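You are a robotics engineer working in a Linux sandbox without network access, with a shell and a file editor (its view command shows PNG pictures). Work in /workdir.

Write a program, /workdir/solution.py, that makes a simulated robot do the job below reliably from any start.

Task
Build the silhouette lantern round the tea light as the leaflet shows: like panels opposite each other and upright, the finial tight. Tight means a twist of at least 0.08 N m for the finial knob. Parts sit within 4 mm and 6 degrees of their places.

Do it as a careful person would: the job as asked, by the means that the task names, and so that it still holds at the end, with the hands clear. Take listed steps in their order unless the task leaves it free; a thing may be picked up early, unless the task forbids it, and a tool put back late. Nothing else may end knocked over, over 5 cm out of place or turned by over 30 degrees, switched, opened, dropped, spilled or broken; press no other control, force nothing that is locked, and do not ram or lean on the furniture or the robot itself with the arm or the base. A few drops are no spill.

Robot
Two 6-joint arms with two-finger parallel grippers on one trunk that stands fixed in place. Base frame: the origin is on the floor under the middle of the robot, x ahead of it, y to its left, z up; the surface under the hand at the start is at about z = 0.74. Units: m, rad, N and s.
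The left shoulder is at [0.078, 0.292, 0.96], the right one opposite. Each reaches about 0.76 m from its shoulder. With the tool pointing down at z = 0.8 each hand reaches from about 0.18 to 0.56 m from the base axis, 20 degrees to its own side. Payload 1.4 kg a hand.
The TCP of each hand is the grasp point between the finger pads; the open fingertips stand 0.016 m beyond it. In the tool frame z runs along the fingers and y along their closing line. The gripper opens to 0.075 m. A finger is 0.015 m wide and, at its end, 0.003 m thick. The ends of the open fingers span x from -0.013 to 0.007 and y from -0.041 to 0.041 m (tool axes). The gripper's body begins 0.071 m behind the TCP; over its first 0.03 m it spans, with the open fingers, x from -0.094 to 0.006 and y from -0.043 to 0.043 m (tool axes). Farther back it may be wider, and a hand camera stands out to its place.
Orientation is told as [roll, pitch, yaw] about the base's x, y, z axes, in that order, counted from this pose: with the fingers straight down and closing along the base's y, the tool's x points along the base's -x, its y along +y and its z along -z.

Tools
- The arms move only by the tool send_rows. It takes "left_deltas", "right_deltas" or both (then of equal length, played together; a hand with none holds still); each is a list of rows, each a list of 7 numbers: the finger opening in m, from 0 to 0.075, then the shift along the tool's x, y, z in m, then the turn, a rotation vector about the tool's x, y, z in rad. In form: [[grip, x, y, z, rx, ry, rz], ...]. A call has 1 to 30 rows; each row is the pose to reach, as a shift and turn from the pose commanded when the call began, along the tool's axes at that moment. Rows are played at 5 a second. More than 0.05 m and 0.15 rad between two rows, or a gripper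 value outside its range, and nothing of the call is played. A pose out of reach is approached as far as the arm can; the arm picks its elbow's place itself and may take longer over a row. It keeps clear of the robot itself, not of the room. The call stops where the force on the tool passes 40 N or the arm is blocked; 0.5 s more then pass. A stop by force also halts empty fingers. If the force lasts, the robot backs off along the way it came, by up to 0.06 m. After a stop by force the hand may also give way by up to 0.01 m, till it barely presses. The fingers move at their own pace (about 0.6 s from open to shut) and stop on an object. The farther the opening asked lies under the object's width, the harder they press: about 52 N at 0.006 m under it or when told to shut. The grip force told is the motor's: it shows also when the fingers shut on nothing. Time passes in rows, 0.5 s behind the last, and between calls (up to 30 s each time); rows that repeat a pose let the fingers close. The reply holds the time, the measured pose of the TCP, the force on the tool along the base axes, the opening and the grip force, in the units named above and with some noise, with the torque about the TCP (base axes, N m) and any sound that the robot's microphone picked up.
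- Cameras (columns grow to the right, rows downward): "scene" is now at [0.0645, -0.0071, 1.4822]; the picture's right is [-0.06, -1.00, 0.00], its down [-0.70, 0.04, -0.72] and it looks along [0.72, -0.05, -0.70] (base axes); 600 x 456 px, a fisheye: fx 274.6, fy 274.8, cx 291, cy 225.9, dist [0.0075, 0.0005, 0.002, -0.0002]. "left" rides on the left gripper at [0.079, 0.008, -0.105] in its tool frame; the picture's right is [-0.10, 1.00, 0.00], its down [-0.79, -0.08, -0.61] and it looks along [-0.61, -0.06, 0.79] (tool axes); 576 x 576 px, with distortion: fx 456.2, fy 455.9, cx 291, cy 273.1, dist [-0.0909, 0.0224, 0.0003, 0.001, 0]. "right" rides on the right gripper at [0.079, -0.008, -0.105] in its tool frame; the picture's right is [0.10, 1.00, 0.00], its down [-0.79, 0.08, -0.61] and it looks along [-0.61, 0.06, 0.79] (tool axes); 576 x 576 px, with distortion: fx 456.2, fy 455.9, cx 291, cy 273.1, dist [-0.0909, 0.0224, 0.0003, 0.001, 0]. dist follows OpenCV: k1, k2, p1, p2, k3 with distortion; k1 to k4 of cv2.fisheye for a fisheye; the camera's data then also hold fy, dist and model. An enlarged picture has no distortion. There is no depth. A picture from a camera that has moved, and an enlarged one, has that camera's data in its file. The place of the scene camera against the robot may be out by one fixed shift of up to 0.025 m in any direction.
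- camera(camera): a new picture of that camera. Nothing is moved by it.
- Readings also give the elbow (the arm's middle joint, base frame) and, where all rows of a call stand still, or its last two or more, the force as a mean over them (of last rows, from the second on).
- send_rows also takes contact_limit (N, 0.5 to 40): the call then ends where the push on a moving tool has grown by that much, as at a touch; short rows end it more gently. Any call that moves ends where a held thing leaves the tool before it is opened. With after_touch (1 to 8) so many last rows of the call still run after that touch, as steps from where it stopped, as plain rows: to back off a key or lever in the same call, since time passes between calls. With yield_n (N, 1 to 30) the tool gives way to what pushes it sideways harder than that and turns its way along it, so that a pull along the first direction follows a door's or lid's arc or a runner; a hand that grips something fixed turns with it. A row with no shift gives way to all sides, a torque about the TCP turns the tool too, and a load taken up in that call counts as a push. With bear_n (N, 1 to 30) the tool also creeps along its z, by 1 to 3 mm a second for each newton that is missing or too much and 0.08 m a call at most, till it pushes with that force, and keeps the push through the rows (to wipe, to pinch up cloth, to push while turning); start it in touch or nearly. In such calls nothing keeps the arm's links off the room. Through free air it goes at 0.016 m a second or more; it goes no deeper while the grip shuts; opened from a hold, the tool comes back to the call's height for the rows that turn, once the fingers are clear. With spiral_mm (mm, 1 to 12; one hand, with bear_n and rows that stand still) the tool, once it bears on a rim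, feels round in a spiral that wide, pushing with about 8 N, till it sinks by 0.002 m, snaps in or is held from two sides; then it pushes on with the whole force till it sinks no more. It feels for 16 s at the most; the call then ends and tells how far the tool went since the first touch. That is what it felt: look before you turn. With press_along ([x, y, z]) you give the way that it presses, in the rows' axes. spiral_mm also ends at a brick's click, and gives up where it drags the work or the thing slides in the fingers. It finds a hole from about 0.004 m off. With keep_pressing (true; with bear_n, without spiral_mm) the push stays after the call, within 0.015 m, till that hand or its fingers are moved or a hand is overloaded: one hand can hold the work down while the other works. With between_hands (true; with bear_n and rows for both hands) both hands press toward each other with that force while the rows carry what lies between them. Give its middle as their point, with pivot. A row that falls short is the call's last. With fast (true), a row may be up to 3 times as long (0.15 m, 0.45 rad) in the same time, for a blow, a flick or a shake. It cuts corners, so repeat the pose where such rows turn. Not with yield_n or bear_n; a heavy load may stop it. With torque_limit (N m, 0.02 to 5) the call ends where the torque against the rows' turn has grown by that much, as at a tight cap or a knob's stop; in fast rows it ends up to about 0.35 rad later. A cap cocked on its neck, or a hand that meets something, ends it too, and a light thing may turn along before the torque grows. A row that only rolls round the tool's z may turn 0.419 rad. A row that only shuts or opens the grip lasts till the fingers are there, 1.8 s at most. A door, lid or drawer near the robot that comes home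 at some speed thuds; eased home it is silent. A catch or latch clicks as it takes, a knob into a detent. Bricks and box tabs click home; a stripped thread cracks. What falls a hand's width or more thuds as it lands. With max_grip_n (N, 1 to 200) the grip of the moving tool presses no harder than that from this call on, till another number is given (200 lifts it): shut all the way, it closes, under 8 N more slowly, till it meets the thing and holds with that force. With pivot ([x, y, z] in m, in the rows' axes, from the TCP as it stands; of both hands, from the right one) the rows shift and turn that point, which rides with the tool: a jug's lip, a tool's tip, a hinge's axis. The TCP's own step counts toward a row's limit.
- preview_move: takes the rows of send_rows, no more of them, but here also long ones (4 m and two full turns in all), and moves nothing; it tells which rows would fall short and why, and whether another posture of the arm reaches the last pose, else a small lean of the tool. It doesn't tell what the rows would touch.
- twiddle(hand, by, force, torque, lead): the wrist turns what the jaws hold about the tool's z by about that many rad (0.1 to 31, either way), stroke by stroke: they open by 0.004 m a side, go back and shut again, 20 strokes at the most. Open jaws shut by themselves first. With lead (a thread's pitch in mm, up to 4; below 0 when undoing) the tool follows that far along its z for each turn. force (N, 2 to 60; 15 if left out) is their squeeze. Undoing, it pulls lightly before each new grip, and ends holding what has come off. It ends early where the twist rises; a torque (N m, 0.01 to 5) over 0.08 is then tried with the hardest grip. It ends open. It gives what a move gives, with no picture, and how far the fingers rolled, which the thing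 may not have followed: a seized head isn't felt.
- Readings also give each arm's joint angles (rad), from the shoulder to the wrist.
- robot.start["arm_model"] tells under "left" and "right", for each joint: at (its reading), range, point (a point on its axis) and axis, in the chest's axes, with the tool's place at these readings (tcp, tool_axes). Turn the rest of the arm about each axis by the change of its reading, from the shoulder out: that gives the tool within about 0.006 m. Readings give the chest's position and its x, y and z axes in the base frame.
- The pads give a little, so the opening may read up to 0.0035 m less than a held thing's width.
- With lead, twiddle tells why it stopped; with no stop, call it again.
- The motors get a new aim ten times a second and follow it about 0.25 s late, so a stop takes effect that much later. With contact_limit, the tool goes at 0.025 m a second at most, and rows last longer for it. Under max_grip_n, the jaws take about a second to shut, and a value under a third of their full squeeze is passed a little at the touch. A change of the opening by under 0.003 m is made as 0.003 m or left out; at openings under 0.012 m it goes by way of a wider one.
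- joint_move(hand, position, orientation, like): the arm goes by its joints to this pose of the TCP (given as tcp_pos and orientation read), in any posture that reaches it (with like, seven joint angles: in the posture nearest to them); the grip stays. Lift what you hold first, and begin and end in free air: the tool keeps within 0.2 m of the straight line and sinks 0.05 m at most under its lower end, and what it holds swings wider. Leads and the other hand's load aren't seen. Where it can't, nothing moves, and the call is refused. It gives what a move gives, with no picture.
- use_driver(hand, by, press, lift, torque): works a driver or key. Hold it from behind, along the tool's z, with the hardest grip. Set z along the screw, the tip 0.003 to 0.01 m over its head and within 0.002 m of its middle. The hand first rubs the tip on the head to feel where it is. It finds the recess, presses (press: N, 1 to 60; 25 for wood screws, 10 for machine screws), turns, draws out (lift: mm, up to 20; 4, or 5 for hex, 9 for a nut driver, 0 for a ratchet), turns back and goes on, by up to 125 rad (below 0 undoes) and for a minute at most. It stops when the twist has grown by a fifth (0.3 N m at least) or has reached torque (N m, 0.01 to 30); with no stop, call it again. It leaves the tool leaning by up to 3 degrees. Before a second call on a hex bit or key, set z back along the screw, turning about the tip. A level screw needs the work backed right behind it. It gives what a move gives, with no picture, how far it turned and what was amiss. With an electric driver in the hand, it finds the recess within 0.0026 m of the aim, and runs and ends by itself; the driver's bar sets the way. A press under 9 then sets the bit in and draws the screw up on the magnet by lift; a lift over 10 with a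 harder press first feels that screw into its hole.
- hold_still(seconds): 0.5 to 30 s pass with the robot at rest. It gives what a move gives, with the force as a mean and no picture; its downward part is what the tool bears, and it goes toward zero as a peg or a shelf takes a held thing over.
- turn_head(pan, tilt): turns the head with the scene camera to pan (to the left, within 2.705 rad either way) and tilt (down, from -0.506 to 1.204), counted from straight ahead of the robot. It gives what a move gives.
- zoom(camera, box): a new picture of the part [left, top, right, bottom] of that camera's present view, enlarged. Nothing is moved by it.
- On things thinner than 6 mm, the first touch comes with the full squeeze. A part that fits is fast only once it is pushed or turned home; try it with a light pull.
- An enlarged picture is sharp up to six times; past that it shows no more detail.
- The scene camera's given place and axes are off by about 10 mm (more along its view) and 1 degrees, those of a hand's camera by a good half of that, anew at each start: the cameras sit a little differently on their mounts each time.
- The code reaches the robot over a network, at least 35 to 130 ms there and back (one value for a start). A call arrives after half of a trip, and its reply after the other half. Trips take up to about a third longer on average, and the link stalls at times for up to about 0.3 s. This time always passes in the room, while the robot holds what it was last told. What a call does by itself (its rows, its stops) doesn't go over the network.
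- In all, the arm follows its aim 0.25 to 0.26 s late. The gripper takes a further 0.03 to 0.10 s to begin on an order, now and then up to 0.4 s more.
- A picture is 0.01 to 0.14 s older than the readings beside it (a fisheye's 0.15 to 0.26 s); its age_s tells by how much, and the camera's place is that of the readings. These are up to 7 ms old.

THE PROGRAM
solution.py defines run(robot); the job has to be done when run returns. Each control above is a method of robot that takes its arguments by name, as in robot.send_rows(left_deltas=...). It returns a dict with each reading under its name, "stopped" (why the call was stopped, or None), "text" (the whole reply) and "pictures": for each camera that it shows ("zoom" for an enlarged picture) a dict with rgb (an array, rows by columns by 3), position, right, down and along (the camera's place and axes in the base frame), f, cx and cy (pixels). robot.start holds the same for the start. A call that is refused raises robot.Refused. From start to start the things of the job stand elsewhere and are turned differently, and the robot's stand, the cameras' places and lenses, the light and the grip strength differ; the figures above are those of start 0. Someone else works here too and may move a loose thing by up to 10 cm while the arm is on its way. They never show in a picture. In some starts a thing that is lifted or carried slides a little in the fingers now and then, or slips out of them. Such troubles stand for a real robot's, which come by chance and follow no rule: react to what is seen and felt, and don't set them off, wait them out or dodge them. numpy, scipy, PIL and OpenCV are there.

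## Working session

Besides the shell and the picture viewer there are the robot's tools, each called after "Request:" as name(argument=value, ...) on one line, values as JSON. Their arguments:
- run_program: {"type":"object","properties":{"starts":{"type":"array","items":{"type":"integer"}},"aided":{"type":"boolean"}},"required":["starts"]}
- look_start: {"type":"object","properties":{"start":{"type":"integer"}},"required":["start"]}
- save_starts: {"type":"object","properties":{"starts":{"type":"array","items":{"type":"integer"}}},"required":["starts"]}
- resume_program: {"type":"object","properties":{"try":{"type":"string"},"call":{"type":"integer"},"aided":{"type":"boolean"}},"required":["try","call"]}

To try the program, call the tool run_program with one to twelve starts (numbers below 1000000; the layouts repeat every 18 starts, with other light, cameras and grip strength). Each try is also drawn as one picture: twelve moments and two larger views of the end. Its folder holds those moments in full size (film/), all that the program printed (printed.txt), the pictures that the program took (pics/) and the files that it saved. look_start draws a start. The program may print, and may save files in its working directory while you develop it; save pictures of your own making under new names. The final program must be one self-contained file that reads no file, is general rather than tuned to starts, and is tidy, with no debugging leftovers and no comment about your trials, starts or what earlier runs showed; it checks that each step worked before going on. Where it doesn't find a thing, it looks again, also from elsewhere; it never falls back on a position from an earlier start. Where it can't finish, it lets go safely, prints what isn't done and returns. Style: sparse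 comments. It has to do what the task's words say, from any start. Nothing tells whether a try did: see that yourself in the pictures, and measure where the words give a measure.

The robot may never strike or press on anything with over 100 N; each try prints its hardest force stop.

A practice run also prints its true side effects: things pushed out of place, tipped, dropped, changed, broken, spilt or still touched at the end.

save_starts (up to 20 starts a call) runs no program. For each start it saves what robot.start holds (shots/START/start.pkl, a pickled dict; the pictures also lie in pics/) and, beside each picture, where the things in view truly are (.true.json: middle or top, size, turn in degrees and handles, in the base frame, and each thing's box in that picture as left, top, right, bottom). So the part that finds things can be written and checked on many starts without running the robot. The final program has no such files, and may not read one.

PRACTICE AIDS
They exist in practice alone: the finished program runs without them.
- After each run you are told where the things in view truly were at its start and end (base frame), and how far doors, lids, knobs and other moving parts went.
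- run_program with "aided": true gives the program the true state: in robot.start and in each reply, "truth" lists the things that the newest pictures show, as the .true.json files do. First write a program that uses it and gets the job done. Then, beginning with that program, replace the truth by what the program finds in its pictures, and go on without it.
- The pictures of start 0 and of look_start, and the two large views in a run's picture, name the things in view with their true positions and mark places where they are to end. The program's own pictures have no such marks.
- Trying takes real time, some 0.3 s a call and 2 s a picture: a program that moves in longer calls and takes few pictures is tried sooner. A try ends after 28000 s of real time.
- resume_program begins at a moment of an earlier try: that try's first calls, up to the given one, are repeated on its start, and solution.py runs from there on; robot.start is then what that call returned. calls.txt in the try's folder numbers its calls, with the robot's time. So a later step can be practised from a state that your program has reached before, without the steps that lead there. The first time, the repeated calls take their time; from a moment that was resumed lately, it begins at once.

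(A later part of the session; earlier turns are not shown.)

```bash
cd /workdir && cat src/a_geom.py src/b_shape.py src/c_vision.py
```

```text
from contextlib import suppress
from functools import cached_property, lru_cache
from itertools import product

import numpy as np
from PIL import Image, ImageDraw
from scipy import ndimage as ndi
from scipy.optimize import least_squares
from scipy.sparse.csgraph import dijkstra
from scipy.spatial import ConvexHull
from scipy.spatial.transform import Rotation

MM = 0.001
DEG = np.pi / 180
EX, EY, EZ = np.eye(3)
DOWN = np.diag([-1.0, 1.0, -1.0])


class Failed(Exception):
    pass


# ---------------------------------------------------------------- geometry

def unit(v):
    return v / np.linalg.norm(v, axis=-1, keepdims=True)


def turn(w):
    a = np.sqrt(w[0] ** 2 + w[1] ** 2 + w[2] ** 2)
    if a < 1e-12:
        return np.eye(3)
    k = np.array([[0, -w[2], w[1]], [w[2], 0, -w[0]], [-w[1], w[0], 0]]) / a
    return np.eye(3) + np.sin(a) * k + (1 - np.cos(a)) * k @ k


def turn_of(R):
    return Rotation.from_matrix(R[:3, :3]).as_rotvec()


def pose(p=(0, 0, 0), R=None):
    T = np.eye(4)
    T[:3, 3] = p
    if R is not None:
        T[:3, :3] = R
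    return T


def twist(x):
    return pose(x[:3], turn(x[3:6]))


def twist_of(T):
    return np.r_[T[:3, 3], turn_of(T)]


def inv(T):
    return pose(-T[:3, :3].T @ T[:3, 3], T[:3, :3].T)


def apply(T, P):
    return np.asarray(P, float) @ T[:3, :3].T + T[:3, 3]


def gap(A, B):
    """Shift and turn from pose A to pose B, in the outer frame."""
    return np.r_[B[:3, 3] - A[:3, 3], turn_of(B[:3, :3] @ A[:3, :3].T)]


def nudged(T, d):
    d = np.r_[d, np.zeros(6 - len(d))]
    return pose(T[:3, 3] + d[:3], turn(d[3:]) @ T[:3, :3])


def swung(T, point, w):
    """Pose T turned by the rotation vector w about a point of the outer frame."""
    return pose(point, turn(w)) @ pose(-np.asarray(point)) @ T


def between(A, B, n):
    return [nudged(A, gap(A, B) * k / n) for k in range(1, n + 1)]


def jacobian(fn, x, step=1e-6):
    y = fn(x)
    return y, np.stack([(fn(x + step * e) - y) / step for e in np.eye(len(x))], -1)


def wrap(a, period=2 * np.pi):
    return (a + period / 2) % period - period / 2


def level_axes(T):
    return turn(np.arctan2(T[1, 0], T[0, 0]) * EZ)


def squared(T, like, turns):
    """Pose T, turned about its z by whole parts of a turn to come nearest to another."""
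    return max((T @ pose(R=turn(2 * np.pi * k / turns * EZ)) for k in range(turns)), key=lambda P: P[:3, 0] @ like[:3, 0])


# ---------------------------------------------------------------- shapes

DARK = np.ones(3) / np.sqrt(3)
ANY = np.zeros(3)


def edge(a, b, face, out, behind=ANY, tint=ANY, step=3 * MM):
    """Samples of an edge: point, tangent, face normal, way off the face, a normal that has to
    look away from the camera, and the colour change met on leaving the face."""
    a, b = np.asarray(a, float), np.asarray(b, float)
    n = max(1, round(np.linalg.norm(b - a) / step))
    points = a + (b - a) * (0.05 + 0.9 * (np.arange(n)[:, None] + 0.5) / n)
    return np.c_[points, np.tile(np.r_[unit(b - a), face, out, behind, tint], (n, 1))]


def outline(points, tint=ANY, folds=None, step=3 * MM):
    """The edges of a convex piece: its silhouette and, if a tint is given for them, its sharp folds."""
    hull = ConvexHull(points)
    normals, found = hull.equations[:, :3], []
    for i, corners in enumerate(hull.simplices):
        for k, j in enumerate(hull.neighbors[i]):
            cos = normals[i] @ normals[j]
            if cos < 0.9999:
                a, b = hull.points[np.delete(corners, k)]
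                out = unit(normals[j] - cos * normals[i])
                found.append(edge(a, b, normals[i], out, normals[j], tint, step))
                if folds is not None and cos < 0.9 and tuple(normals[i, ::-1]) > tuple(normals[j, ::-1]):
                    found.append(edge(a, b, normals[i], out, -normals[j], folds, step))
    return np.vstack(found)


def square(centre, half, inward, tint, step):
    sign = -1 if inward else 1
    return np.vstack([edge(centre + half * (d - e), centre + half * (d + e), EZ, sign * d, ANY, tint, step)
                      for d, e in ((EX, EY), (EY, EX), (-EX, EY), (-EY, EX))])


def box(xs, ys, zs):
    return np.array([[x, y, z] for x in xs for y in ys for z in zs]) * MM


def lathe(profile, n=36):
    a = np.arange(n) * 2 * np.pi / n
    return np.vstack([np.c_[r * np.cos(a), r * np.sin(a), np.full(n, z)] for r, z in profile]) * MM


class Shape:
    """Convex pieces, which hide and obstruct, and the edges that are looked for in pictures."""

    def __init__(self, pieces, edges=(), black=False):
        self.pieces, self.black = pieces, black
        self.planes = [np.unique(ConvexHull(p).equations.round(7), axis=0) for p in pieces]
        self.edges = np.vstack(edges) if len(edges) else np.zeros((0, 18))


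class Frame:
    """A pose, in the world or on a parent; with a spread it is free to be fitted."""

    def __init__(self, T, spread=None, parent=None, shape=None):
        self.T, self.parent, self.shape = T, parent, shape
        self.spread = None if spread is None else np.asarray(spread, float) * MM
        self.support = 0.0

    def world(self):
        return self.T if self.parent is None else self.parent.world() @ self.T

    def chain(self):
        return [self] + (self.parent.chain() if self.parent else [])


def corners_of(body):
    return apply(body.world(), np.vstack(body.shape.pieces))


# ---------------------------------------------------------------- model fitting in pictures

class View:
    def __init__(self, picture, eye=None):
        self.rgb, self.f = picture["rgb"], picture["f"]
        self.centre = np.array([picture["cx"], picture["cy"]])
        self.size = np.array(self.rgb.shape[1::-1])
        self.eye = eye or Frame(told_pose(picture))
        self.tone = np.sqrt(self.rgb.astype(np.float32) + 4)
        self.soft = ndi.gaussian_filter(self.tone, (0.9, 0.9, 0))
        self.grain = float(np.median(np.abs(self.soft[:, 2:] - self.soft[:, :-2])))
        self.slopes = {}

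    def pixels(self, world):
        P = apply(inv(self.eye.world()), world)
        return P[..., :2] / np.maximum(P[..., 2:], 1e-3) * self.f + self.centre

    def rays(self, uv):
        uv = (np.asarray(uv, float) - self.centre) / self.f
        return unit(np.concatenate([uv, np.ones_like(uv[..., :1])], -1)) @ self.eye.world()[:3, :3].T

    def holds(self, uv, margin=5):
        return ((uv > margin) & (uv < self.size - 1 - margin)).all(-1)

    def colours(self, uv):
        at = [uv[..., 1], uv[..., 0]]
        return np.stack([ndi.map_coordinates(self.soft[..., k], at, order=1, mode="nearest") for k in range(3)], -1)

    def slope(self, blur):
        if blur not in self.slopes:
            smooth = ndi.gaussian_filter(self.tone, (blur, blur, 0))
            self.slopes[blur] = np.stack(np.gradient(smooth, axis=(1, 0)), -1) * 2.5 * blur
        return self.slopes[blur]


def told_pose(picture):
    u, _, vt = np.linalg.svd(np.array([picture["right"], picture["down"], picture["along"]]).T)
    return pose(picture["position"], u @ vt)


def ray_hits(origin, points, body, swell):
    """For rays from origin (0) through points (1): where each first enters the body, else inf."""
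    back = inv(body.world())
    start = apply(back, origin)
    ways = apply(back, points) - start
    first = np.full(len(points), np.inf)
    for planes in body.shape.planes:
        height = planes[:, :3] @ start + planes[:, 3] - swell
        if (height < 0).all():
            continue
        rate = ways @ planes[:, :3].T
        t = -height / np.where(np.abs(rate) < 1e-12, 1e-12, rate)
        enter = np.where(rate < 0, t, 0).max(1)
        leave = np.where(rate >= 0, t, np.inf).min(1)
        first = np.where(enter < leave, np.minimum(first, enter), first)
    return first


def visible_edges(view, body, others):
    T, origin = body.world(), view.eye.world()[:3, 3]
    E = body.shape.edges
    towards = unit(apply(inv(T), origin) - E[:, :3])
    E = E[((E[:, 6:9] * towards).sum(1) > 0) & ((E[:, 12:15] * towards).sum(1) <= 0)]
    E = E[view.holds(view.pixels(apply(T, E[:, :3])))]
    points = apply(T, E[:, :3])
    keep = ray_hits(origin, points, body, -0.15 * MM) > 0.999
    for other in others:
        if other is not body:
            hit = ray_hits(origin, points, other, 0)
            keep &= np.isinf(hit) if body.shape.black and other.shape.black else hit > 0.997
    return E[keep]


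def projected(view, T, E):
    points = apply(T, E[:, :3])
    uv = view.pixels(points)
    along = unit(view.pixels(points + 1e-5 * E[:, 3:6] @ T[:3, :3].T) - uv)
    normal = np.c_[-along[:, 1], along[:, 0]]
    outward = view.pixels(points + 1e-5 * E[:, 9:12] @ T[:3, :3].T) - uv
    return uv, normal * np.where((normal * outward).sum(1) < 0, -1, 1)[:, None]


def contrast(change, tint):
    return np.where(tint.any(-1), (change * tint).sum(-1), np.linalg.norm(change, axis=-1))


def edge_score(view, uv, normal, tint, blur):
    """How well edges with these normals show at uv (any leading axes), from 0 to 1."""
    at = np.clip(np.rint(uv).astype(int), 0, view.size - 1)
    slope = view.slope(blur)[at[..., 1], at[..., 0]]
    across = contrast((slope * normal[..., None, :]).sum(-1), tint)
    along = np.linalg.norm(slope[..., 0] * normal[..., 1:] - slope[..., 1] * normal[..., :1], axis=-1)
    across = np.maximum(across - along, 0)
    return across / (across + 0.8) * view.holds(uv, 0)


def best_shift(view, uv, normal, tint, reach):
    shift, pick = np.zeros(2), slice(None, None, 1 + len(uv) // 160)
    while reach > 2:
        step = max(1, int(np.ceil(reach / 18)))
        line = np.arange(-np.ceil(reach / step), np.ceil(reach / step) + 1) * step
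        grid = np.stack(np.meshgrid(line, line), -1).reshape(-1, 2)
        score = edge_score(view, uv[pick] + shift + grid[:, None], normal[pick], tint[pick], 1 + (step > 1) + (step > 3))
        shift = shift + grid[np.argmax(score.mean(1) * (1 - 0.15 * (grid ** 2).sum(1) / reach ** 2))]
        reach = 1.5 * step
    return shift


def placed_edge_score(view, P, along, out, tint, blur):
    """The same for samples of edges that are given in the camera's axes."""
    xy = P[..., :2] / np.maximum(P[..., 2:], 1e-3)
    normal = unit(along[..., :2] - xy * along[..., 2:])[..., ::-1] * [-1, 1]
    normal *= np.sign((normal * (out[..., :2] - xy * out[..., 2:])).sum(-1, keepdims=True))
    return edge_score(view, xy * view.f + view.centre, normal, tint, blur)


def pose_scores(view, E, poses, blur):
    """The mean score of a body's visible edges at each of many like poses."""
    E, scores = E[::1 + len(E) // 150], []
    for T in np.array_split(inv(view.eye.world()) @ poses, 1 + len(poses) // 1500):
        P, along, out = (E[:, k:k + 3] @ T[:, :3, :3].transpose(0, 2, 1) for k in (0, 3, 9))
        scores.append(placed_edge_score(view, P + T[:, None, :3, 3], along, out, E[:, 15:], blur).mean(1))
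    return np.concatenate(scores)


def outline_scores(view, E, poses, blur):
    """The mean score of those edges that face the camera, at each of many poses that may be quite unlike."""
    T = inv(view.eye.world()) @ poses
    origins = np.linalg.inv(T)[:, :3, 3]
    face, behind = (origins @ N.T - (E[:, :3] * N).sum(1) for N in (E[:, 6:9], E[:, 12:15]))
    i, k = np.nonzero((face > 0) & (behind <= 0))
    P, along, out = (np.einsum("nij,nj->ni", T[i, :3, :3], E[k, c:c + 3]) for c in (0, 3, 9))
    scores = placed_edge_score(view, P + T[i, :3, 3], along, out, E[k, 15:], blur)
    return np.bincount(i, scores, len(T)) / (np.bincount(i, minlength=len(T)) + 8)


def grid(*lines):
    """Poses for all combinations of shifts along x, y, z and turns about them."""
    x = np.stack(np.meshgrid(*lines, indexing="ij"), -1).reshape(-1, 6)
    poses = np.tile(np.eye(4), (len(x), 1, 1))
    poses[:, :3, 3], poses[:, :3, :3] = x[:, :3], Rotation.from_rotvec(x[:, 3:]).as_matrix()
    return poses


def span(reach, step):
    return np.arange(-round(reach / step), round(reach / step) + 1) * step


def seek(views, body, bodies, poses, soft=0.6):
    """The one of these poses in the world at which the body's edges show best, and its score."""
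    total, count = np.zeros(len(poses)), 1e-9
    for view in views:
        E = visible_edges(view, body, bodies)
        if len(E) > 8:
            scale = view.f / np.linalg.norm(body.world()[:3, 3] - view.eye.world()[:3, 3])
            total += len(E) * pose_scores(view, E, poses, int(np.clip(soft * MM * scale + 0.5, 1, 3)))
            count += len(E)
    return poses[total.argmax()], total.max() / count


def find_edges(view, uv, normal, tint, reach):
    s = np.arange(-np.ceil(reach) - 1.5, np.ceil(reach) + 1.6, 0.5)
    along = np.c_[-normal[:, 1], normal[:, 0]][:, None]
    line = uv[:, None] + s[:, None] * normal[:, None]
    profile = sum(view.colours(line + k * along) for k in (-2.2, 0, 2.2)) / 3
    rise, s = contrast(profile[:, 4:] - profile[:, :-4], tint[:, None]), s[2:-2]
    a, b, c = rise[:, :-2], rise[:, 1:-1], rise[:, 2:]
    merit = np.where((b >= a) & (b >= c), b * np.exp(-0.5 * (s[1:-1] / reach) ** 2), -1)
    rows, i = np.arange(len(uv)), merit.argmax(1)
    a, b, c = a[rows, i], b[rows, i], c[rows, i]
    offset = s[1:-1][i] + 0.25 * (a - c) / np.minimum(a - 2 * b + c, -1e-6)
    floor = 0.06 + 3 * view.grain
    weight = np.clip(b / floor - 1, 0, 1) * (merit[rows, i] > 0)
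    return uv + np.clip(offset, s[0], s[-1])[:, None] * normal, weight


def fit(views, bodies, reach, pairs, stages=(1.0, 0.7, 0.45, 0.3, 0.3)):
    """Moves the free frames of the views and bodies till the bodies' edges lie on those of the
    pictures. reach (m) is how far a body may appear from where it is expected. Each body's
    support becomes the share of its visible edges that was found."""
    free = []
    for frame in [f for start in [v.eye for v in views] + bodies for f in start.chain()]:
        if frame.spread is not None and frame not in free:
            free.append(frame)
    priors = [f.T for f in free]
    matches = []
    for stage, width in enumerate(stages):
        matches = []
        for view, body in pairs:
            E = visible_edges(view, body, bodies)
            if len(E) < 4:
                continue
            T = body.world()
            scale = view.f / np.linalg.norm(apply(T, E[:, :3].mean(0)) - view.eye.world()[:3, 3])
            uv, normal = projected(view, T, E)
            if stage < 2:
                uv = uv + best_shift(view, uv, normal, E[:, 15:], reach * scale / (1 + 3 * stage))
            leash = max(1.5, width * (1.2 * MM + 0.15 * reach * (stage < 2)) * scale + 0.6)
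            found, weight = find_edges(view, uv, normal, E[:, 15:], leash)
            matches.append((view, body, E, found, normal, weight, leash, 0.4 + 0.12 * MM * scale))
        for _ in range(4):
            adjust(free, priors, matches)
    for body in bodies:
        body.shares = {}
    for view, body, E, found, normal, weight, _, noise in matches:
        miss = ((view.pixels(apply(body.world(), E[:, :3])) - found) * normal).sum(1)
        body.shares[view] = (((np.abs(miss) < 1.5 * noise) & (weight > 0.3)).sum(), len(E))
    for body in bodies:
        hits, total = np.sum([(0, 4), *body.shares.values()], 0)
        body.support = hits / total
    return matches


def adjust(free, priors, matches):
    if not free:
        return
    spread = np.concatenate([f.spread for f in free])
    H = np.diag(spread ** -2)
    g = np.concatenate([twist_of(inv(T) @ f.T) for T, f in zip(priors, free)]) / spread ** 2
    for view, body, E, found, normal, weight, leash, noise in matches:
        points, eye = apply(body.world(), E[:, :3]), view.eye.world()
        P = apply(inv(eye), points)
        miss = ((P[:, :2] / P[:, 2:] * view.f + view.centre - found) * normal).sum(1)
        pull = np.c_[normal, -(normal * P[:, :2]).sum(1) / P[:, 2]] * view.f / P[:, 2:] @ eye[:3, :3].T
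        J = np.zeros((len(E), len(spread)))
        for sign, start in ((1, body), (-1, view.eye)):
            for frame in start.chain():
                if frame in free:
                    F, k = frame.world(), 6 * free.index(frame)
                    J[:, k:k + 6] += sign * np.c_[pull @ F[:3, :3], np.cross(points - F[:3, 3], pull) @ F[:3, :3]]
        w = weight / (1 + (miss / (0.3 * leash)) ** 2) / noise ** 2
        H += J.T @ (J * w[:, None])
        g += J.T @ (w * miss)
    step = -np.linalg.solve(H, g)
    for k, frame in enumerate(free):
        frame.T = frame.T @ twist(step[6 * k:6 * k + 6])
```

```bash
cd /workdir && cat src/d_models.py src/e_arm.py
```

```text
# ---------------------------------------------------------------- the kit and the gripper (mm)

PAPER = unit(np.array([0.2, 0.3, 0.9]))
SOCKET = 36 * MM
BASE_HEIGHT = 26 * MM
TABLE_TOP, BOARD_TOP, BOARD_HALF = 0.74, 0.749, np.array([0.15, 0.33])
CORNERS = [np.array([a, b, 0]) * SOCKET for a, b in ((1, -1), (1, 1), (-1, -1), (-1, 1))]


def base_shape():
    a = np.arange(40) * np.pi / 20
    ring = [edge(r * MM * (d - 0.05 * e) + 6.2 * MM * EZ, r * MM * (d + 0.05 * e) + 6.2 * MM * EZ, EZ, s * d, s * d)
            for d, e in zip(np.c_[np.cos(a), np.sin(a), 0 * a], np.c_[-np.sin(a), np.cos(a), 0 * a])
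            for r, s in ((22.6, 1), (20.4, -1))]
    holes = [square(c, 6.25 * MM, True, -DARK, 2.2 * MM) for c in CORNERS]
    sides = outline(box((-54, 54), (-54, 54), (-18, -1)), ANY, ANY)
    edges = [square(ANY, 54 * MM, False, ANY, 4 * MM), sides[np.abs(sides[:, 5]) > 0.5], *holes, *ring]
    return Shape([box((-54, 54), (-54, 54), (-26, 0))], edges)


def post_shape():
    """Origin at the middle of its foot."""
    tenon, shaft = box((-5.7, 5.7), (-5.7, 5.7), (0, 20)), box((-5.85, 5.85), (-5.85, 5.85), (20, 108))
    E, F = outline(tenon, DARK, step=0.8 * MM), outline(shaft, DARK, step=2.5 * MM)
    edges = [E[E[:, 2] < 0.1 * MM], E[np.abs(E[:, 5]) > 0.5][::3], F[np.abs(F[:, 5]) > 0.5]]
    crown = np.array([[5.9, -5.9], [5.9, -1.7], [3.2, -1.7], [3.2, 1.7], [5.9, 1.7], [5.9, 5.9]])
    for k in range(4):
        line = np.c_[crown, np.full(6, 108)] * MM @ turn(k * 90 * DEG * EZ)
        edges += [edge(a, b, EZ, unit(np.cross(b - a, EZ)), step=1.4 * MM) for a, b in zip(line, line[1:])]
    return Shape([tenon, shaft], edges, black=True)


def panel_shape():
    """Origin at the middle of its lower edge, x along that edge."""
    plate = box((-32.5, 32.5), (-1.2, 1.2), (0, 86))
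    edges = [outline(plate, folds=ANY)]
    for side in (1, -1):
        window = box((-26.5, 26.5), (1.2 * side,), (6, 80))[[0, 1, 3, 2, 0]]
        for a, b in zip(window, window[1:]):
            inward = unit(window[:4].mean(0) - (a + b) / 2)
            edges.append(edge(a, b, side * EY, inward, inward, PAPER))
    return Shape([plate], edges)


def turned_shape(profiles):
    edges = []
    for profile in profiles:
        wide = max(profile)[0] > 5
        E = outline(lathe(profile, 36 if wide else 16), ANY, ANY, 2.5 * MM)
        crowded = wide & (np.hypot(E[:, 0], E[:, 1]) < 4 * MM) & (np.arctan2(E[:, 1], E[:, 0]) % (40 * DEG) > 10 * DEG)
        edges.append(E[~crowded])
    return Shape([lathe(p, 12) for p in profiles], edges)


def roof_shape():
    skirt = box((-46, 46), (-46, 46), (0, 7))
    hat = np.vstack([box((-48, 48), (-48, 48), (7, 9)), box((-14, 14), (-14, 14), (30,))])
    knob = turned_shape([[(13.9, 30), (13.9, 49)], [(2.9, 49), (2.9, 54), (2, 55)]])
    edges = np.vstack([outline(skirt, step=4 * MM), outline(hat, ANY, ANY, 4 * MM), knob.edges])
    hidden = np.isclose(edges[:, 2, None], np.array([30, 49]) * MM).any(1) & (edges[:, 8] < -0.5)
    return Shape([skirt, hat] + knob.pieces, [edges[~hidden]])


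def finger_shape(opening):
    edges = []
    for side in (1, -1):
        tip, kink, shoulder, nail, heel, back = (
            np.array([[4.5, 2.2, 14.9], [6.6, 6.3, -14.6], [7, 19.5, -46], [4.5, -0.6, 14.9], [-8.2, -0.6, 14.7],
                      [-34.6, 0.3, -18.9]]) * MM + opening / 2 * EY) * [1, side, 1]
        out = side * EY
        edges += [edge(tip, kink, EX, out, ANY, DARK), edge(kink, shoulder, EX, out, ANY, DARK),
                  edge(nail, tip, EX, EZ, ANY, DARK, 1.4 * MM), edge(nail, heel, -out, EZ, ANY, DARK),
                  edge(heel, back, -out, -EX, ANY, DARK)]
    return Shape([], edges)


@lru_cache(None)
def gripper_shape(opening):
    y = opening / 2 - 0.6
    pieces = [box((-94, 7), (-47, 47), (-101, -71)), box((-84, -14), (-30, 30), (-205, -101)),
              box((-14, 80), (-12, 12), (-135, -123)), box((79, 111), (-22, 22), (-145, -112))]
    for side in (1, -1):
        levels = [box(xs, (side * y, side * (y + t)), zs) for xs, t, zs in (
            ((-10, 6), 4, (16,)), ((-34, 7), 8, (-14.6,)), ((-62, 8), 20, (-42,)), ((-94, 8), 28, (-54, -72)))]
        pieces += [np.vstack(pair) for pair in zip(levels, levels[1:])]
    return Shape(pieces, black=True)


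BASE, POST, PANEL, ROOF = base_shape(), post_shape(), panel_shape(), roof_shape()
LIGHT = turned_shape([[(18, 0), (19, 1), (19, 18)], [(1.9, 18), (3.6, 23.5), (0.6, 35)]])
FINIAL = turned_shape([[(11, 0), (11, 8)], [(11, 8.2), (13, 12.3), (13, 21.3), (8.1, 28.3), (2.7, 31)]])
FINGERTIPS = box((-9, 5), (0,), (15.5,))
RACK = Shape([box((-15, 15), (-88, 88), (0, 24))])
HOLDER = Shape([box((-25, 25), (-8, 8), (0, 14))])
BOARD = Shape([box((-400, 400), (-700, 700), (-50, 0))])
LEAFLET = Shape([box((0, 100), (-220, 220), (0, 275))])
TRUNK = Shape([box((-200, 135), (-380, 380), (0, 855)), box((-200, 45), (-150, 150), (855, 1600))])
HOLES = Shape([box((-6.5, 6.5), (-6.5, 6.5), (-1, -0.1)) + c for c in CORNERS], black=True)

# Colours that tell where to look for a thing: the colour, points of the thing, and the share of them that is enough.
LOOKS = {
    BASE: [("grey", box((-50, -25, 25, 50), (-50, -25, 25, 50), (0,)), 1)],
    POST: [("black", box((-2.5, 2.5), (-2.5, 2.5), range(45, 108, 10)), 1),
           ("lit", box((0,), (-16, 16), (50, 70, 90)), 0.7), ("lit", box((-3, 3), (-3, 3), (122, 128)), 0.7)],
    PANEL: [("warm", np.r_[box((-29.5, 29.5), (0,), range(23, 84, 12)), box(range(-20, 21, 10), (0,), (83,))], 1),
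            ("white", box(range(-22, 23, 11), (0,), range(28, 78, 12)), 0.3)],
    ROOF: [("copper", box((-44, -22, 22, 44), (-44, -22, 22, 44), (9,)), 1)],
    LIGHT: [("white", lathe([(15, 4), (15, 16)], 10), 1)],
    FINIAL: [("brass", lathe([(8, 4), (10, 12), (10, 20)], 8), 0.85)],
}
FALLEN = {
    POST: ("black", box((-2.5, 2.5), (-2.5, 2.5), np.linspace(2, 106, 13)), 1),
    PANEL: ("paper", box((-23, -12, 12, 23), (0,), np.linspace(10, 76, 8)), 0.5),
    ROOF: ("rosy", np.r_[box((-44, 0, 44), (-44, 0, 44), (3,)), box((-25, 25), (-25, 25), (18,)), lathe([(11, 34), (11, 46)], 6)], 1),
    LIGHT: LOOKS[LIGHT][0],
    FINIAL: ("brass", lathe([(9, 2), (11, 12), (11, 21), (4, 28)], 8), 0.9),
}
# The right half of each panel's figure.
FIGURES = {"fir": [(0, 72), (13, 50), (7, 50), (18, 31), (11, 31), (23, 12), (0, 12)],
           "butterfly": [(0, 48), (11, 62), (26, 65), (26, 56), (17, 46), (8, 41), (17, 34), (22, 26), (18, 18), (9, 17), (0, 34)]}


# ---------------------------------------------------------------- arms

JOINTS = [0, 1, 3, 4, 5, 6]
OPEN = 0.075
LEVER = np.array([1, 1, 1, 0.15, 0.15, 0.15])
STIFFNESS = np.array([80, 80, 80, 10, 10, 10])


def upright(yaw, lean):
    """Tool axes with the closing line level, the camera behind and the fingers leaning ahead."""
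    return turn(yaw * EZ) @ turn(-lean * EY) @ DOWN


def framing(lens, eye, points, margin):
    """The square part of a camera's picture that holds these points."""
    P = apply(inv(eye), points)
    xy = P[:, :2] / np.maximum(P[:, 2:], 0.01)
    r = np.maximum(np.linalg.norm(xy, axis=1, keepdims=True), 1e-9)
    if lens["model"] == "fisheye":
        xy = xy * np.arctan(r) / r
    else:
        xy = xy * (1 + lens["dist"][0] * np.minimum(r, 1) ** 2 + lens["dist"][1] * np.minimum(r, 1) ** 4)
    size = np.array(lens["rgb"].shape[1::-1])
    uv = np.clip(xy * lens["f"] + [lens["cx"], lens["cy"]], 0, size)
    side = np.ptp(uv, axis=0).max() + 2 * margin * lens["f"] / max(P[:, 2].mean(), 0.05)
    side = np.clip(side, 70, size.min())
    corner = np.clip((uv.min(0) + uv.max(0) - side) / 2, 0, size - side)
    return [float(c) for c in (*corner, *(corner + side))]


class Arm:
    def __init__(self, robot, name):
        self.robot, self.name, self.side, self.twin = robot, name, 1 if name == "left" else -1, None
        model, chest = robot.start["arm_model"][name], np.array(robot.start["chest position"])
        self.zero = np.array(model["at"])[JOINTS]
        self.points = np.array(model["point"])[JOINTS] + chest
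        self.axes = unit(np.array(model["axis"])[JOINTS])
        self.low, self.high = np.array(model["range"])[JOINTS].T
        u, _, vt = np.linalg.svd(np.array(model["tool_axes"]).T)
        self.rest = pose(np.array(model["tcp"]) + chest, u @ vt)
        self.errors, self.sightings, self.patch = np.zeros(15), [], np.eye(4)
        self.hand, self.load, self.girth, self.errand = Frame(np.eye(4)), None, 0.0, []
        self.lash, self.bearing, self.idle_twists = 0.0, 0.0, []
        self.note(robot.start)
        self.lens = robot.start["pictures"][name]
        self.eye = Frame(inv(self.told) @ told_pose(self.lens), parent=self.hand)
        self.command, self.aim, self.grip = self.told, self.q, OPEN
        self.sag = np.array([0, -4, -3, 0, 0, 0]) * MM
        self.drag = np.array([9, 23, 15, 14, 11, 12]) * MM
        self.wide = self.joints(pose([0.17, self.side * 0.58, 1.0], upright(self.side, 0)))
        self.home = self.joints(pose([0.265, self.side * 0.44, 1.0], upright(0, 0)))

    def links(self, q):
        T, axes, points = np.eye(4), [], []
        for axis, point, angle in zip(self.axes, self.points, q - self.zero):
            axes.append(T[:3, :3] @ axis)
            points.append(apply(T, point))
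            R = turn(axis * angle)
            T = T @ pose(point - R @ point, R)
        return T @ self.rest, np.array(axes), np.array(points)

    def forward(self, q):
        return self.links(q)[0]

    def rates(self, q):
        T, axes, points = self.links(q)
        return T, np.r_[np.cross(axes, T[:3, 3] - points).T, axes.T]

    def inverse(self, goal, q):
        for _ in range(25):
            T, J = self.rates(q)
            miss = gap(T, goal)
            if np.abs(miss).max() < 2e-6:
                return q
            q = q + np.clip(np.linalg.solve(J.T @ J + 1e-6 * np.eye(6), J.T @ miss), -0.4, 0.4)
        return None

    def modelled(self, q, errors):
        return pose(errors[6:9]) @ self.forward(q + errors[:6]) @ twist(errors[9:])

    def tool(self, q):
        """Where the tool truly is at these joint readings, as far as the camera has told."""
        return self.modelled(q, self.errors) @ self.patch

    def leeway(self, q):
        return min((q - self.low).min(), (self.high - q).min(), q[2] - 0.25)

    def joints(self, goal, near=None, margin=0.02):
        if near is None:
            bearing = np.arctan2(*(goal[:3, 3] - self.points[0])[1::-1])
            yaw = np.arctan2(-goal[0, 1], goal[1, 1])
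            near = np.array([-self.side * bearing, 0.8, 1.1, 1.2, 1.57, self.side * wrap(yaw - bearing)])
        e = self.errors
        q = self.inverse(pose(-e[6:9]) @ goal @ inv(twist(e[9:]) @ self.patch), near + e[:6])
        return None if q is None or self.leeway(q - e[:6]) < margin else q - e[:6]

    def learn(self, lasting=True):
        """Takes in the hand's pose as a picture has just shown it."""
        if lasting:
            self.sightings = [s for s in self.sightings if np.abs(s[0] - self.q).max() > 0.06][-19:]
            self.sightings.append((self.q, self.hand.T))
            spread = np.array([50] * 6 + [20] * 3 + [2.5] * 3 + [8] * 3) * MM

            def misses(errors):
                rows = [gap(self.modelled(q, errors), T) * LEVER / (0.8 * MM) for q, T in self.sightings]
                return np.concatenate(rows + [errors / spread])

            for _ in range(3 if len(self.sightings) < 8 else 1):
                miss, J = jacobian(misses, self.errors)
                w = (1 + (miss / 3) ** 2) ** -0.25
                self.errors = self.errors - np.linalg.lstsq(J * w[:, None], miss * w, rcond=None)[0]
        self.patch = inv(self.modelled(self.q, self.errors)) @ self.hand.T

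    def note(self, reply):
        R = Rotation.from_euler("xyz", reply[self.name + "_orientation"]).as_matrix()
        self.told = pose(reply[self.name + "_tcp_pos"], R @ DOWN)
        read = np.array(reply[self.name + "_joint angles"])[JOINTS]
        q = self.inverse(self.told, read)
        self.motors = read if q is None else q
        self.bearing = np.clip(self.bearing, self.motors[0] - self.lash, self.motors[0] + self.lash)
        self.q = np.r_[self.bearing, self.motors[1:]]
        self.width = reply[self.name + "_gripper_width"]
        self.hand.T, self.hand.shape = self.tool(self.q), gripper_shape(round(self.width / MM))
        self.reply = reply

    def jump(self, q):
        """Goes there by the joints, which also makes the commanded pose known."""
        T = self.forward(q)
        angles = Rotation.from_matrix(T[:3, :3] @ DOWN).as_euler("xyz")
        self.note(self.robot.joint_move(hand=self.name, position=T[:3, 3].tolist(), orientation=angles.tolist(),
                                        like=np.insert(q, 2, 0).tolist()))
        self.command, self.aim = T, q

    def play(self, aims, rest=1, **options):
        """Sends joint aims as rows; says whether all were played. A stop sets both arms' commands to where they are."""
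        rows, last = [], self.aim
        for aim in aims:
            aim = np.clip(aim, self.low + 0.004, self.high - 0.004)
            step = gap(self.forward(last), self.forward(aim))
            n = int(max(np.linalg.norm(step[:3]) / 0.04, np.linalg.norm(step[3:]) / 0.13)) + 1
            rows += list(np.linspace(last, aim, n + 1)[1:])
            last = aim
        rows += [last] * rest
        for k in range(0, len(rows), 30):
            part = rows[k:k + 30]
            deltas = [[self.grip, *twist_of(inv(self.command) @ self.forward(q))] for q in part]
            reply = self.robot.send_rows(**{self.name + "_deltas": deltas}, **options)
            self.note(reply)
            self.command, self.aim = self.forward(part[-1]), part[-1]
            halted = [self, self.twin] if reply["stopped"] else [self] if "out of reach" in reply["text"] else []
            for arm in halted:
                arm.note(reply)
                arm.command, arm.aim = arm.told, arm.motors
            if self.load and self.width < max(self.girth - 6 * MM, 0.5 * MM):
                raise Failed("the %s has slipped out of the fingers" % self.unload().name)
            if halted:
                return False
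        return True

    def unload(self):
        part, self.load, self.errand = self.load, None, []
        part.T, part.parent, part.doubtful = part.world(), None, True
        return part

    def follow(self, path, loads=None):
        """Moves through joint positions, leading each joint by what its friction and its load take."""
        aims, last, way, lead = [], self.q, np.zeros(6), self.drag + self.lash * np.eye(6)[0]
        for k, q in enumerate(path):
            ahead = path[min(k + 3, len(path) - 1)] - last
            if way[0] * ahead[0] < -0.0012:
                self.bearing = last[0]
            way = np.where(np.abs(ahead) > 0.0012, np.sign(ahead), way)
            aims.append(q + self.sag + way * lead + (0 if loads is None else loads[k] / STIFFNESS))
            last = q
        first, done = self.q, self.play(aims)
        if done and loads is None:
            miss = np.clip(last - self.q, -0.008, 0.008) * (np.abs(last - first) > 0.003)
            self.sag, self.drag = self.sag + 0.2 * miss, np.clip(self.drag + 0.12 * miss * way, 0.004, 0.04)
        return done

    def path(self, poses):
        qs = [self.q]
        for T in poses:
            qs.append(self.joints(T, qs[-1], 0.0))
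            if qs[-1] is None:
                raise Failed("a pose is out of reach")
        return qs[1:]

    def slide(self, goal, step=8 * MM):
        n = int(np.abs(gap(self.hand.T, goal) * LEVER).max() / step) + 2
        return self.follow(self.path(between(self.hand.T, goal, n)))

    def press(self, poses, point, force, start=None):
        """Goes through the poses while a point of the hand pushes with a force that grows from start."""
        path = self.path(poses)
        forces = np.linspace(force if start is None else start, force, len(path) + 1)[1:]
        loads = []
        for q, F in zip(path, forces):
            T, J = self.rates(q)
            loads.append(J.T @ np.r_[F, np.cross(T[:3, :3] @ point, F)])
        return self.follow(path, loads)

    def reach(self, goal, tolerance, point=ANY, tries=3):
        """Tells how far a point of the hand is left from its place."""
        def miss():
            return np.abs((apply(self.hand.T, point) - apply(goal, point)) * [1, 1, 0.7]).max()

        for _ in range(tries):
            if miss() > tolerance:
                self.slide(goal)
        return miss()

    def rise(self, height):
        """Straight up, but leaning about the closing line where the arm can't get there otherwise."""
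        for lean in (0, 0.08, -0.08, 0.16, -0.16, 0.3, -0.3, 0.5, -0.5):
            goal = nudged(self.hand.T, height * EZ) @ pose(R=turn(lean * EY))
            if self.joints(goal, self.q) is not None:
                break
        return self.slide(goal)

    def carry(self, pose_of_load):
        return self.slide(pose_of_load @ inv(self.load.T))

    def push(self, pose_of_load, rows, point, force, start=None):
        """Moves the load to a pose while a point of it pushes with a force."""
        goal = pose_of_load @ inv(self.load.T)
        swing = np.abs(self.path(between(self.hand.T, goal, rows))[-1] - self.q)[1:3].max()
        poses = between(self.hand.T, goal, max(rows, int(swing / 0.023)))
        return self.press(poses, apply(self.load.T, point), force, start)

    def relax(self):
        self.play([self.motors + self.sag])

    def set_grip(self, opening, **options):
        self.grip = float(opening)
        self.play([], **options)

    def view(self, points, margin):
        corners = framing(self.lens, self.eye.world(), points, margin)
        return View(self.robot.zoom(camera=self.name, box=corners)["pictures"]["zoom"], self.eye)

    def calibrate(self):
        """Finds the camera's place on the gripper from the fingers' outlines."""
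        shots = []
        for opening in (0.04, OPEN):
            self.set_grip(opening)
            self.play([], rest=3)
            picture = self.robot.zoom(camera=self.name, box=[40, 76, 540, 576])["pictures"]["zoom"]
            shots.append((picture, finger_shape(self.width)))
        best = None
        for depth in (0, -8 * MM, 8 * MM):
            eye = Frame(self.eye.T @ pose(depth * EZ), [4, 4, 8, 7, 7, 7])
            views = [View(picture, eye) for picture, _ in shots]
            fingers = [Frame(np.eye(4), shape=shape) for _, shape in shots]
            fit(views, fingers, 14 * MM, list(zip(views, fingers)))
            support = np.mean([f.support for f in fingers])
            if best is None or support > best[0]:
                best = support, eye.T
        if best[0] > 0.6:
            self.eye.T = best[1]
        return best[0] > 0.6
```

```bash
cd /workdir && cat src/f_room.py src/g_parts.py
```

```text
# ---------------------------------------------------------------- keeping clear

def placed(shape, T):
    R = T[:3, :3]
    return [(apply(T, points), np.c_[planes[:, :3] @ R.T, planes[:, 3] - planes[:, :3] @ R.T @ T[:3, 3]])
            for points, planes in zip(shape.pieces, shape.planes)]


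@lru_cache(None)
def beam(length):
    return Shape([box((-34, length + 34), (-36, 36), (-34, 34))])


def limbs(arm, q):
    """Upper arm, forearm and the two parts of the wrist."""
    _, axes, points = arm.links(q + arm.errors[:6])
    points, pieces = points + arm.errors[6:9], []
    wrist = points[4] + axes[4] * ((points[5] - points[4]) @ axes[4])
    for a, b in ((points[1], points[2]), (points[2], points[3]), (points[3], wrist), (wrist, points[4])):
        x = unit(b - a)
        pieces += placed(beam(round(np.linalg.norm(b - a) / MM)), pose(a, np.c_[x, axes[1], np.cross(x, axes[1])]))
    return pieces


def berth(arm, q, gripper):
    """The room left before the robot itself stops the gripper, short of its trunk and of the arm's shoulder."""
    P = apply(arm.forward(q), np.vstack(gripper.pieces))
    trunk = np.hypot(*np.maximum(P - TRUNK.pieces[0].max(0), 0).T[::2])
    return min(trunk.min() - 0.045, np.hypot(*(P[:32] - arm.points[0]).T[:2]).min() - 0.09)


def off_the_board(T, opening):
    """Whether all of a gripper at this pose but its fingertips keeps off the board."""
    P = np.vstack(gripper_shape(round(opening / MM)).pieces)
    return apply(T, P[P[:, 2] < -0.02])[:, 2].min() > BOARD_TOP + 3 * MM


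class Room:
    """What one arm has to keep clear of. The other arm counts as somewhat thicker than it is drawn here."""

    def __init__(self, arm, bodies, other=None):
        self.arm, self.known = arm, {}
        self.pieces = [p for b in bodies if arm.hand not in b.chain() for p in placed(b.shape, b.world())]
        self.swell = np.zeros(len(self.pieces))
        if other:
            self.add_arm(other, other.q)

    def add_arm(self, other, q):
        T = other.tool(q)
        pieces = placed(other.hand.shape, T) + limbs(other, q)
        pieces += placed(other.load.shape, T @ other.load.T) if other.load else []
        self.pieces, self.swell = self.pieces + pieces, np.r_[self.swell, np.full(len(pieces), 0.03)]

    @cached_property
    def bounds(self):
        return np.array([p.min(0) for p, _ in self.pieces]), np.array([p.max(0) for p, _ in self.pieces])

    def distance(self, pieces, enough=0.05):
        least, (low, high) = enough, self.bounds
        for points, planes in pieces:
            apart = np.maximum(low - points.max(0), points.min(0) - high).max(1)
            for k in np.flatnonzero(apart - self.swell < least):
                corners, faces = self.pieces[k]
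                least = min(least, max(apart[k], ((points @ faces[:, :3].T).min(0) + faces[:, 3]).max(),
                                       ((corners @ planes[:, :3].T).min(0) + planes[:, 3]).max()) - self.swell[k])
        return least

    def clearance(self, q, opening=None):
        """The least distance of the arm from the rest: as it is, or without a load at this opening."""
        arm, T = self.arm, self.arm.tool(q)
        shape = arm.hand.shape if opening is None else gripper_shape(round(opening / MM))
        pieces = placed(shape, T) + limbs(arm, q)
        if arm.load and opening is None:
            pieces += placed(arm.load.shape, T @ arm.load.T)
        return min(self.distance(pieces), berth(arm, q, shape))

    def trouble(self, T, opening):
        """How awkward a pose of the hand is; inf where it can't be taken."""
        key = (T.round(4) + 0.0).tobytes(), opening
            q = self.arm.joints(T, margin=0.04)
            clearance = -1 if q is None else self.clearance(q, opening)
            self.known[key] = np.inf if clearance < 1.5 * MM else (
                3 * max(0, 1 - clearance / 0.012) ** 2 + 3 * max(0, 1 - self.arm.leeway(q) / 0.25) ** 2
                + 10 * max(0, 0.95 - q[2]) ** 2)

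    def troubles(self, poses, opening):
        total = 0
        for T in poses:
            total += self.trouble(T, opening) if total < np.inf else 0
        return total

    def steps(self, a, b):
        n = int(np.abs((b - a) * [0.5, 0.5, 0.4, 0.3, 0.3, 0.15]).max() / 0.014) + 1
        return np.linspace(a, b, n + 1)[1:]

    def route(self, start, goal, margin=0.025):
        """Joint positions to pass on a clear way, or None."""
        arm = self.arm
        ends = [(arm.tool(q), self.clearance(q)) for q in (start, goal)]

        def clear(a, b):
            for q in self.steps(a, b)[::-1]:
                T = arm.tool(q)
                need = min(c - MM + 0.2 * np.linalg.norm(gap(T, E) * LEVER) for E, c in ends)
                if self.clearance(q) < min(need, margin):
                    return False
            return True

        if clear(start, goal):
            return [goal]
        rng, nodes = np.random.default_rng(1), [start, goal]
        for k in range(40):
            T = ends[k % 2][0] if k < 16 else arm.tool(start + rng.random() * (goal - start))
            size = 0.3 + k / 30
            back = unit((arm.points[0] - T[:3, 3]) * [1, 1, 0])
            shift = EZ * rng.uniform(0.04, 0.16) + back * rng.uniform(0, 0.08) + rng.normal(size=3) * 0.03
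            q = arm.joints(nudged(T, np.r_[shift, np.cross(EZ, back) * rng.uniform(0, 0.3)] * size))
            if q is not None and self.clearance(q) > margin:
                nodes.append(q)
        cost = np.array([[np.linalg.norm((a - b) * [1, 1, 1, 0.6, 0.6, 0.3]) + 0.15 for a in nodes] for b in nodes])
        tried = set()
        while True:
            total, before = dijkstra(cost, indices=0, return_predecessors=True)
            if np.isinf(total[1]):
                return None
            way = [1]
            while way[0]:
                way.insert(0, before[way[0]])
            for a, b in zip(way, way[1:]):
                if (a, b) not in tried and not clear(nodes[a], nodes[b]):
                    cost[a, b] = cost[b, a] = 0
                    break
                tried.add((a, b))
            else:
                return [nodes[k] for k in way[1:]]


# ---------------------------------------------------------------- parts, grips and the poses of each fitting

LEANS = (0, 10, 20, 30, 40, 50, -10, -20)
QUARTERS = [turn(k * 90 * DEG * EZ) for k in range(4)]
POST_TILT, ROOF_SEAT, STUD_TOP = 14, 81 * MM, 55 * MM


def grips(heights, leans=LEANS, shifts=(0,), yaws=(0,)):
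    """Costs and poses of the hand on an upright part, the lowest corner of the fingertips at one of these heights."""
    return [((lean / 35) ** 2 + 0.02 * abs(x) + 0.06 * (z - heights[0]),
             pose(R=turn(yaw * DEG * EZ)) @ pose(np.array([x, 0, z + 7 * abs(np.sin(lean * DEG))]) * MM,
                                                 upright(0, lean * DEG)) @ pose([0.001, 0, -0.016]))
            for z in heights for lean in leans for x in shifts for yaw in yaws]


def side_grips(places, depth, bias):
    """The same on a part that lies with its y up, at these places along its z and so far below it. bias is
    the cost of the tool's x and z pointing towards the part's top."""
    frames = [(0.03 * abs(z - places[0]), pose(z * MM * EZ, np.c_[EZ, EX, EY])) for z in places]
    return [(first + cost + np.linalg.norm(bias) + (F @ grip)[2, [0, 2]] @ bias, F @ grip)
            for first, F in frames for cost, grip in grips([-depth], (0, 15, 30, 45, -15, -25), yaws=(0, 180))]


class Rest:
    """A way to stand on the board: its pose there, the turn after which it looks the same, a step of that turn,
    and how far the pose is in doubt (mm, mrad)."""

    def __init__(self, T, period, step, spread, stand=None):
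        self.T, self.period, self.step, self.spread = T, period * DEG, step * DEG, np.array(spread, float)
        self.stand = stand


RESTS = {
    BASE: [Rest(pose(BASE_HEIGHT * EZ), 90, 2.5, [5, 5, 0.1, 0.1, 0.1, 50])],
    POST: [Rest(pose(), 90, 15, [3, 3, 0.1, 5, 5, 200], Shape([box((-15, 15), (-15, 15), (0, 24))]))],
    PANEL: [Rest(pose(R=turn(a * DEG * EX)), 180, 3, [3, 3, 0.1, 40, 0.1, 60], HOLDER) for a in (5, -5)],
    ROOF: [Rest(pose(), 90, 3, [5, 5, 0.1, 0.1, 0.1, 50])],
    LIGHT: [Rest(pose(), 0, 1, [5, 5, 0.1, 0.1, 0.1, 0.1]),
            Rest(pose(-2 * MM * EZ, turn(25 * DEG * EY)), 360, 15, [5, 5, 0.1, 50, 50, 0.1])],
    FINIAL: [Rest(pose(), 0, 1, [5, 5, 0.1, 0.1, 0.1, 0.1])],
}


# The play of the posts in their sockets and of the roof on them, and the finial's way down the stud.
SWAYS = {POST: grid([0], [0], [0], span(0.036, 0.004), span(0.036, 0.004), [0]),
         ROOF: grid(span(0.006, 0.001), span(0.006, 0.001), [0], [0], [0], span(0.105, 0.015)),
         FINIAL: grid([0], [0], np.linspace(-7.2, -1, 32) * MM, [0], [0], [0])}
# Ways to slide between the fingers: a little, or far.
SLIPS = [grid(span(0.009, 0.0015), [0], span(0.024, 0.0015), [0], span(0.15, 0.025), [0]),
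         grid(span(0.02, 0.002), [0], span(0.03, 0.002), [0], span(0.51, 0.03), [0])]
STRAYS = grid(span(0.021, 0.001), span(0.021, 0.001), [0], [0], [0], [0])


class Kind:
    """count: in the kit; turns: how many turns about z leave it the same; width: between the fingers; rise: the lift that frees it;
    force: of the grip; slack and play: how far its pose is in doubt where it stands and in the hand."""

    def __init__(self, shape, count, turns, holds, width, rise, force, slack, play):
        self.count = count
        self.shape, self.holds, self.width, self.rise, self.force = shape, holds, width * MM, rise * MM, force
        self.turns = [pose(R=turn(2 * np.pi * k / turns * EZ)) for k in range(turns)]
        self.slack, self.play = np.array(slack, float), np.array(play, float)
        self.wide, self.free = min(self.width + 18 * MM, OPEN), min(self.width + 11 * MM, OPEN)


KINDS = {
    "tea light": Kind(LIGHT, 1, 24, grips([8]), 38, 45, 15, [4, 4, 0.7, 5, 5, 0.1], [3, 2, 3, 20, 40, 0.1]),
    "post": Kind(POST, 4, 4, grips([62, 70, 78]), 12, 40, 55, [4, 4, 0.5, 8, 8, 2], [3, 0.7, 3, 8, 30, 0.2]),
    "panel": Kind(PANEL, 4, 2, grips([55, 64], (0, 10, 20, 25, 30, 35, 40, 45), range(-14, 15, 7)), 2.4, 34, 45, [3, 3, 0.3, 20, 2, 10],
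                  [3, 0.7, 3, 6, 30, 6]),
    "roof": Kind(ROOF, 1, 4, grips([33], yaws=range(0, 90, 15)), 28, 45, 45, [4, 4, 1, 5, 5, 30], [3, 3, 3, 30, 30, 30]),
    "finial": Kind(FINIAL, 1, 24, grips([10]), 26, 45, 20, [4, 4, 0.7, 5, 5, 0.1], [3, 2, 3, 15, 40, 0.1]),
}
LYING = {name: Kind(KINDS[name].shape, 0, 1, holds, width, 45, force, [4, 1.5, 4, 15, 40, 15], [0.5, 3, 3, 120, 8, 8])
         for name, holds, width, force in (("tea light", side_grips([9], 11, (0, 10)), 38, 15),
                                           ("post", side_grips([20, 12, 34, 55, 80, 98], 5, (3, -2)), 12, 40),
                                           ("panel", side_grips([20, 12, 34, 55, 75], 5, (3, -2)), 65, 12),
                                           ("finial", side_grips([16], 8, (0, 10)), 26, 20))}


class Part(Frame):
    """stands: it was found upright on the board or in its stand; lying: it is to be taken, or is held, from the side."""

    def __init__(self, name, T, stands=True, doubtful=False):
        super().__init__(T, shape=KINDS[name].shape)
        self.name, self.stands, self.doubtful = name, stands, doubtful
        self.figure, self.seat, self.fitted, self.lying = None, None, False, False

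    @property
    def kind(self):
        return (LYING if self.lying else KINDS)[self.name]

    @property
    def height(self):
        return np.vstack(self.shape.pieces)[:, 2].max()

    def headroom(self, T, up=EZ):
        """The lift that takes the fingertips of a hand at this pose clear over the part."""
        tips = apply(T, FINGERTIPS)
        return max((corners_of(self) @ up).max() + 0.011 - (tips @ up).min(), self.kind.rise)


def post_pose(socket, way, slack, height, tilt=POST_TILT):
    """A post leaning towards a corner of its socket, with its low corner slack short of it at a height (mm)."""
    corner = 5.7 * MM * way
    lean = turn(np.cross(EZ, unit(way)) * tilt * DEG)
    return socket @ pose(corner + (height * EZ - slack * way) * MM, lean) @ pose(-corner)


def panel_pose(slot, x, y, z, roll=0, swing=0):
    """A panel with its first corner at x, y, z (mm) of the slot, the other corner raised and swung aside."""
    R = turn(swing * DEG * EZ) @ turn(-roll * DEG * EY)
    return slot @ pose(np.array([x, y, z]) * MM, R) @ pose(32.5 * MM * EX)


def light_uses(base):
    return [([base @ R, nudged(base @ R, 0.04 * EZ)], base @ R) for R in KINDS["tea light"].turns]


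def post_uses(base, corner):
    sockets = [base @ pose(corner, R) for R in QUARTERS]
    return [([post_pose(socket, way, 3.5, 18), nudged(socket, 0.02 * EZ), nudged(socket, -0.02 * EZ)], (socket, way))
            for socket in sockets for way in np.sign(CORNERS)]


def panel_uses(base, side):
    slots = [base @ pose(side * SOCKET, R) for R in QUARTERS if abs(R[:, 0] @ side) < 0.5]
    return [([slot, panel_pose(slot, -26.5, 0, 100, 12), panel_pose(slot, -32.5, 0, 80)], slot) for slot in slots]


def roof_uses(base):
    seats = [base @ pose(ROOF_SEAT * EZ, R) for R in QUARTERS]
    return [([T, nudged(T, 0.03 * EZ)], T) for T in seats]


def finial_uses(top):
    poses = [top @ R for R in KINDS["finial"].turns]
    return [([nudged(T, 0.02 * EZ), T @ pose(R=turn(-0.7 * EZ)), T @ pose(R=turn(0.7 * EZ))], T) for T in poses]
```

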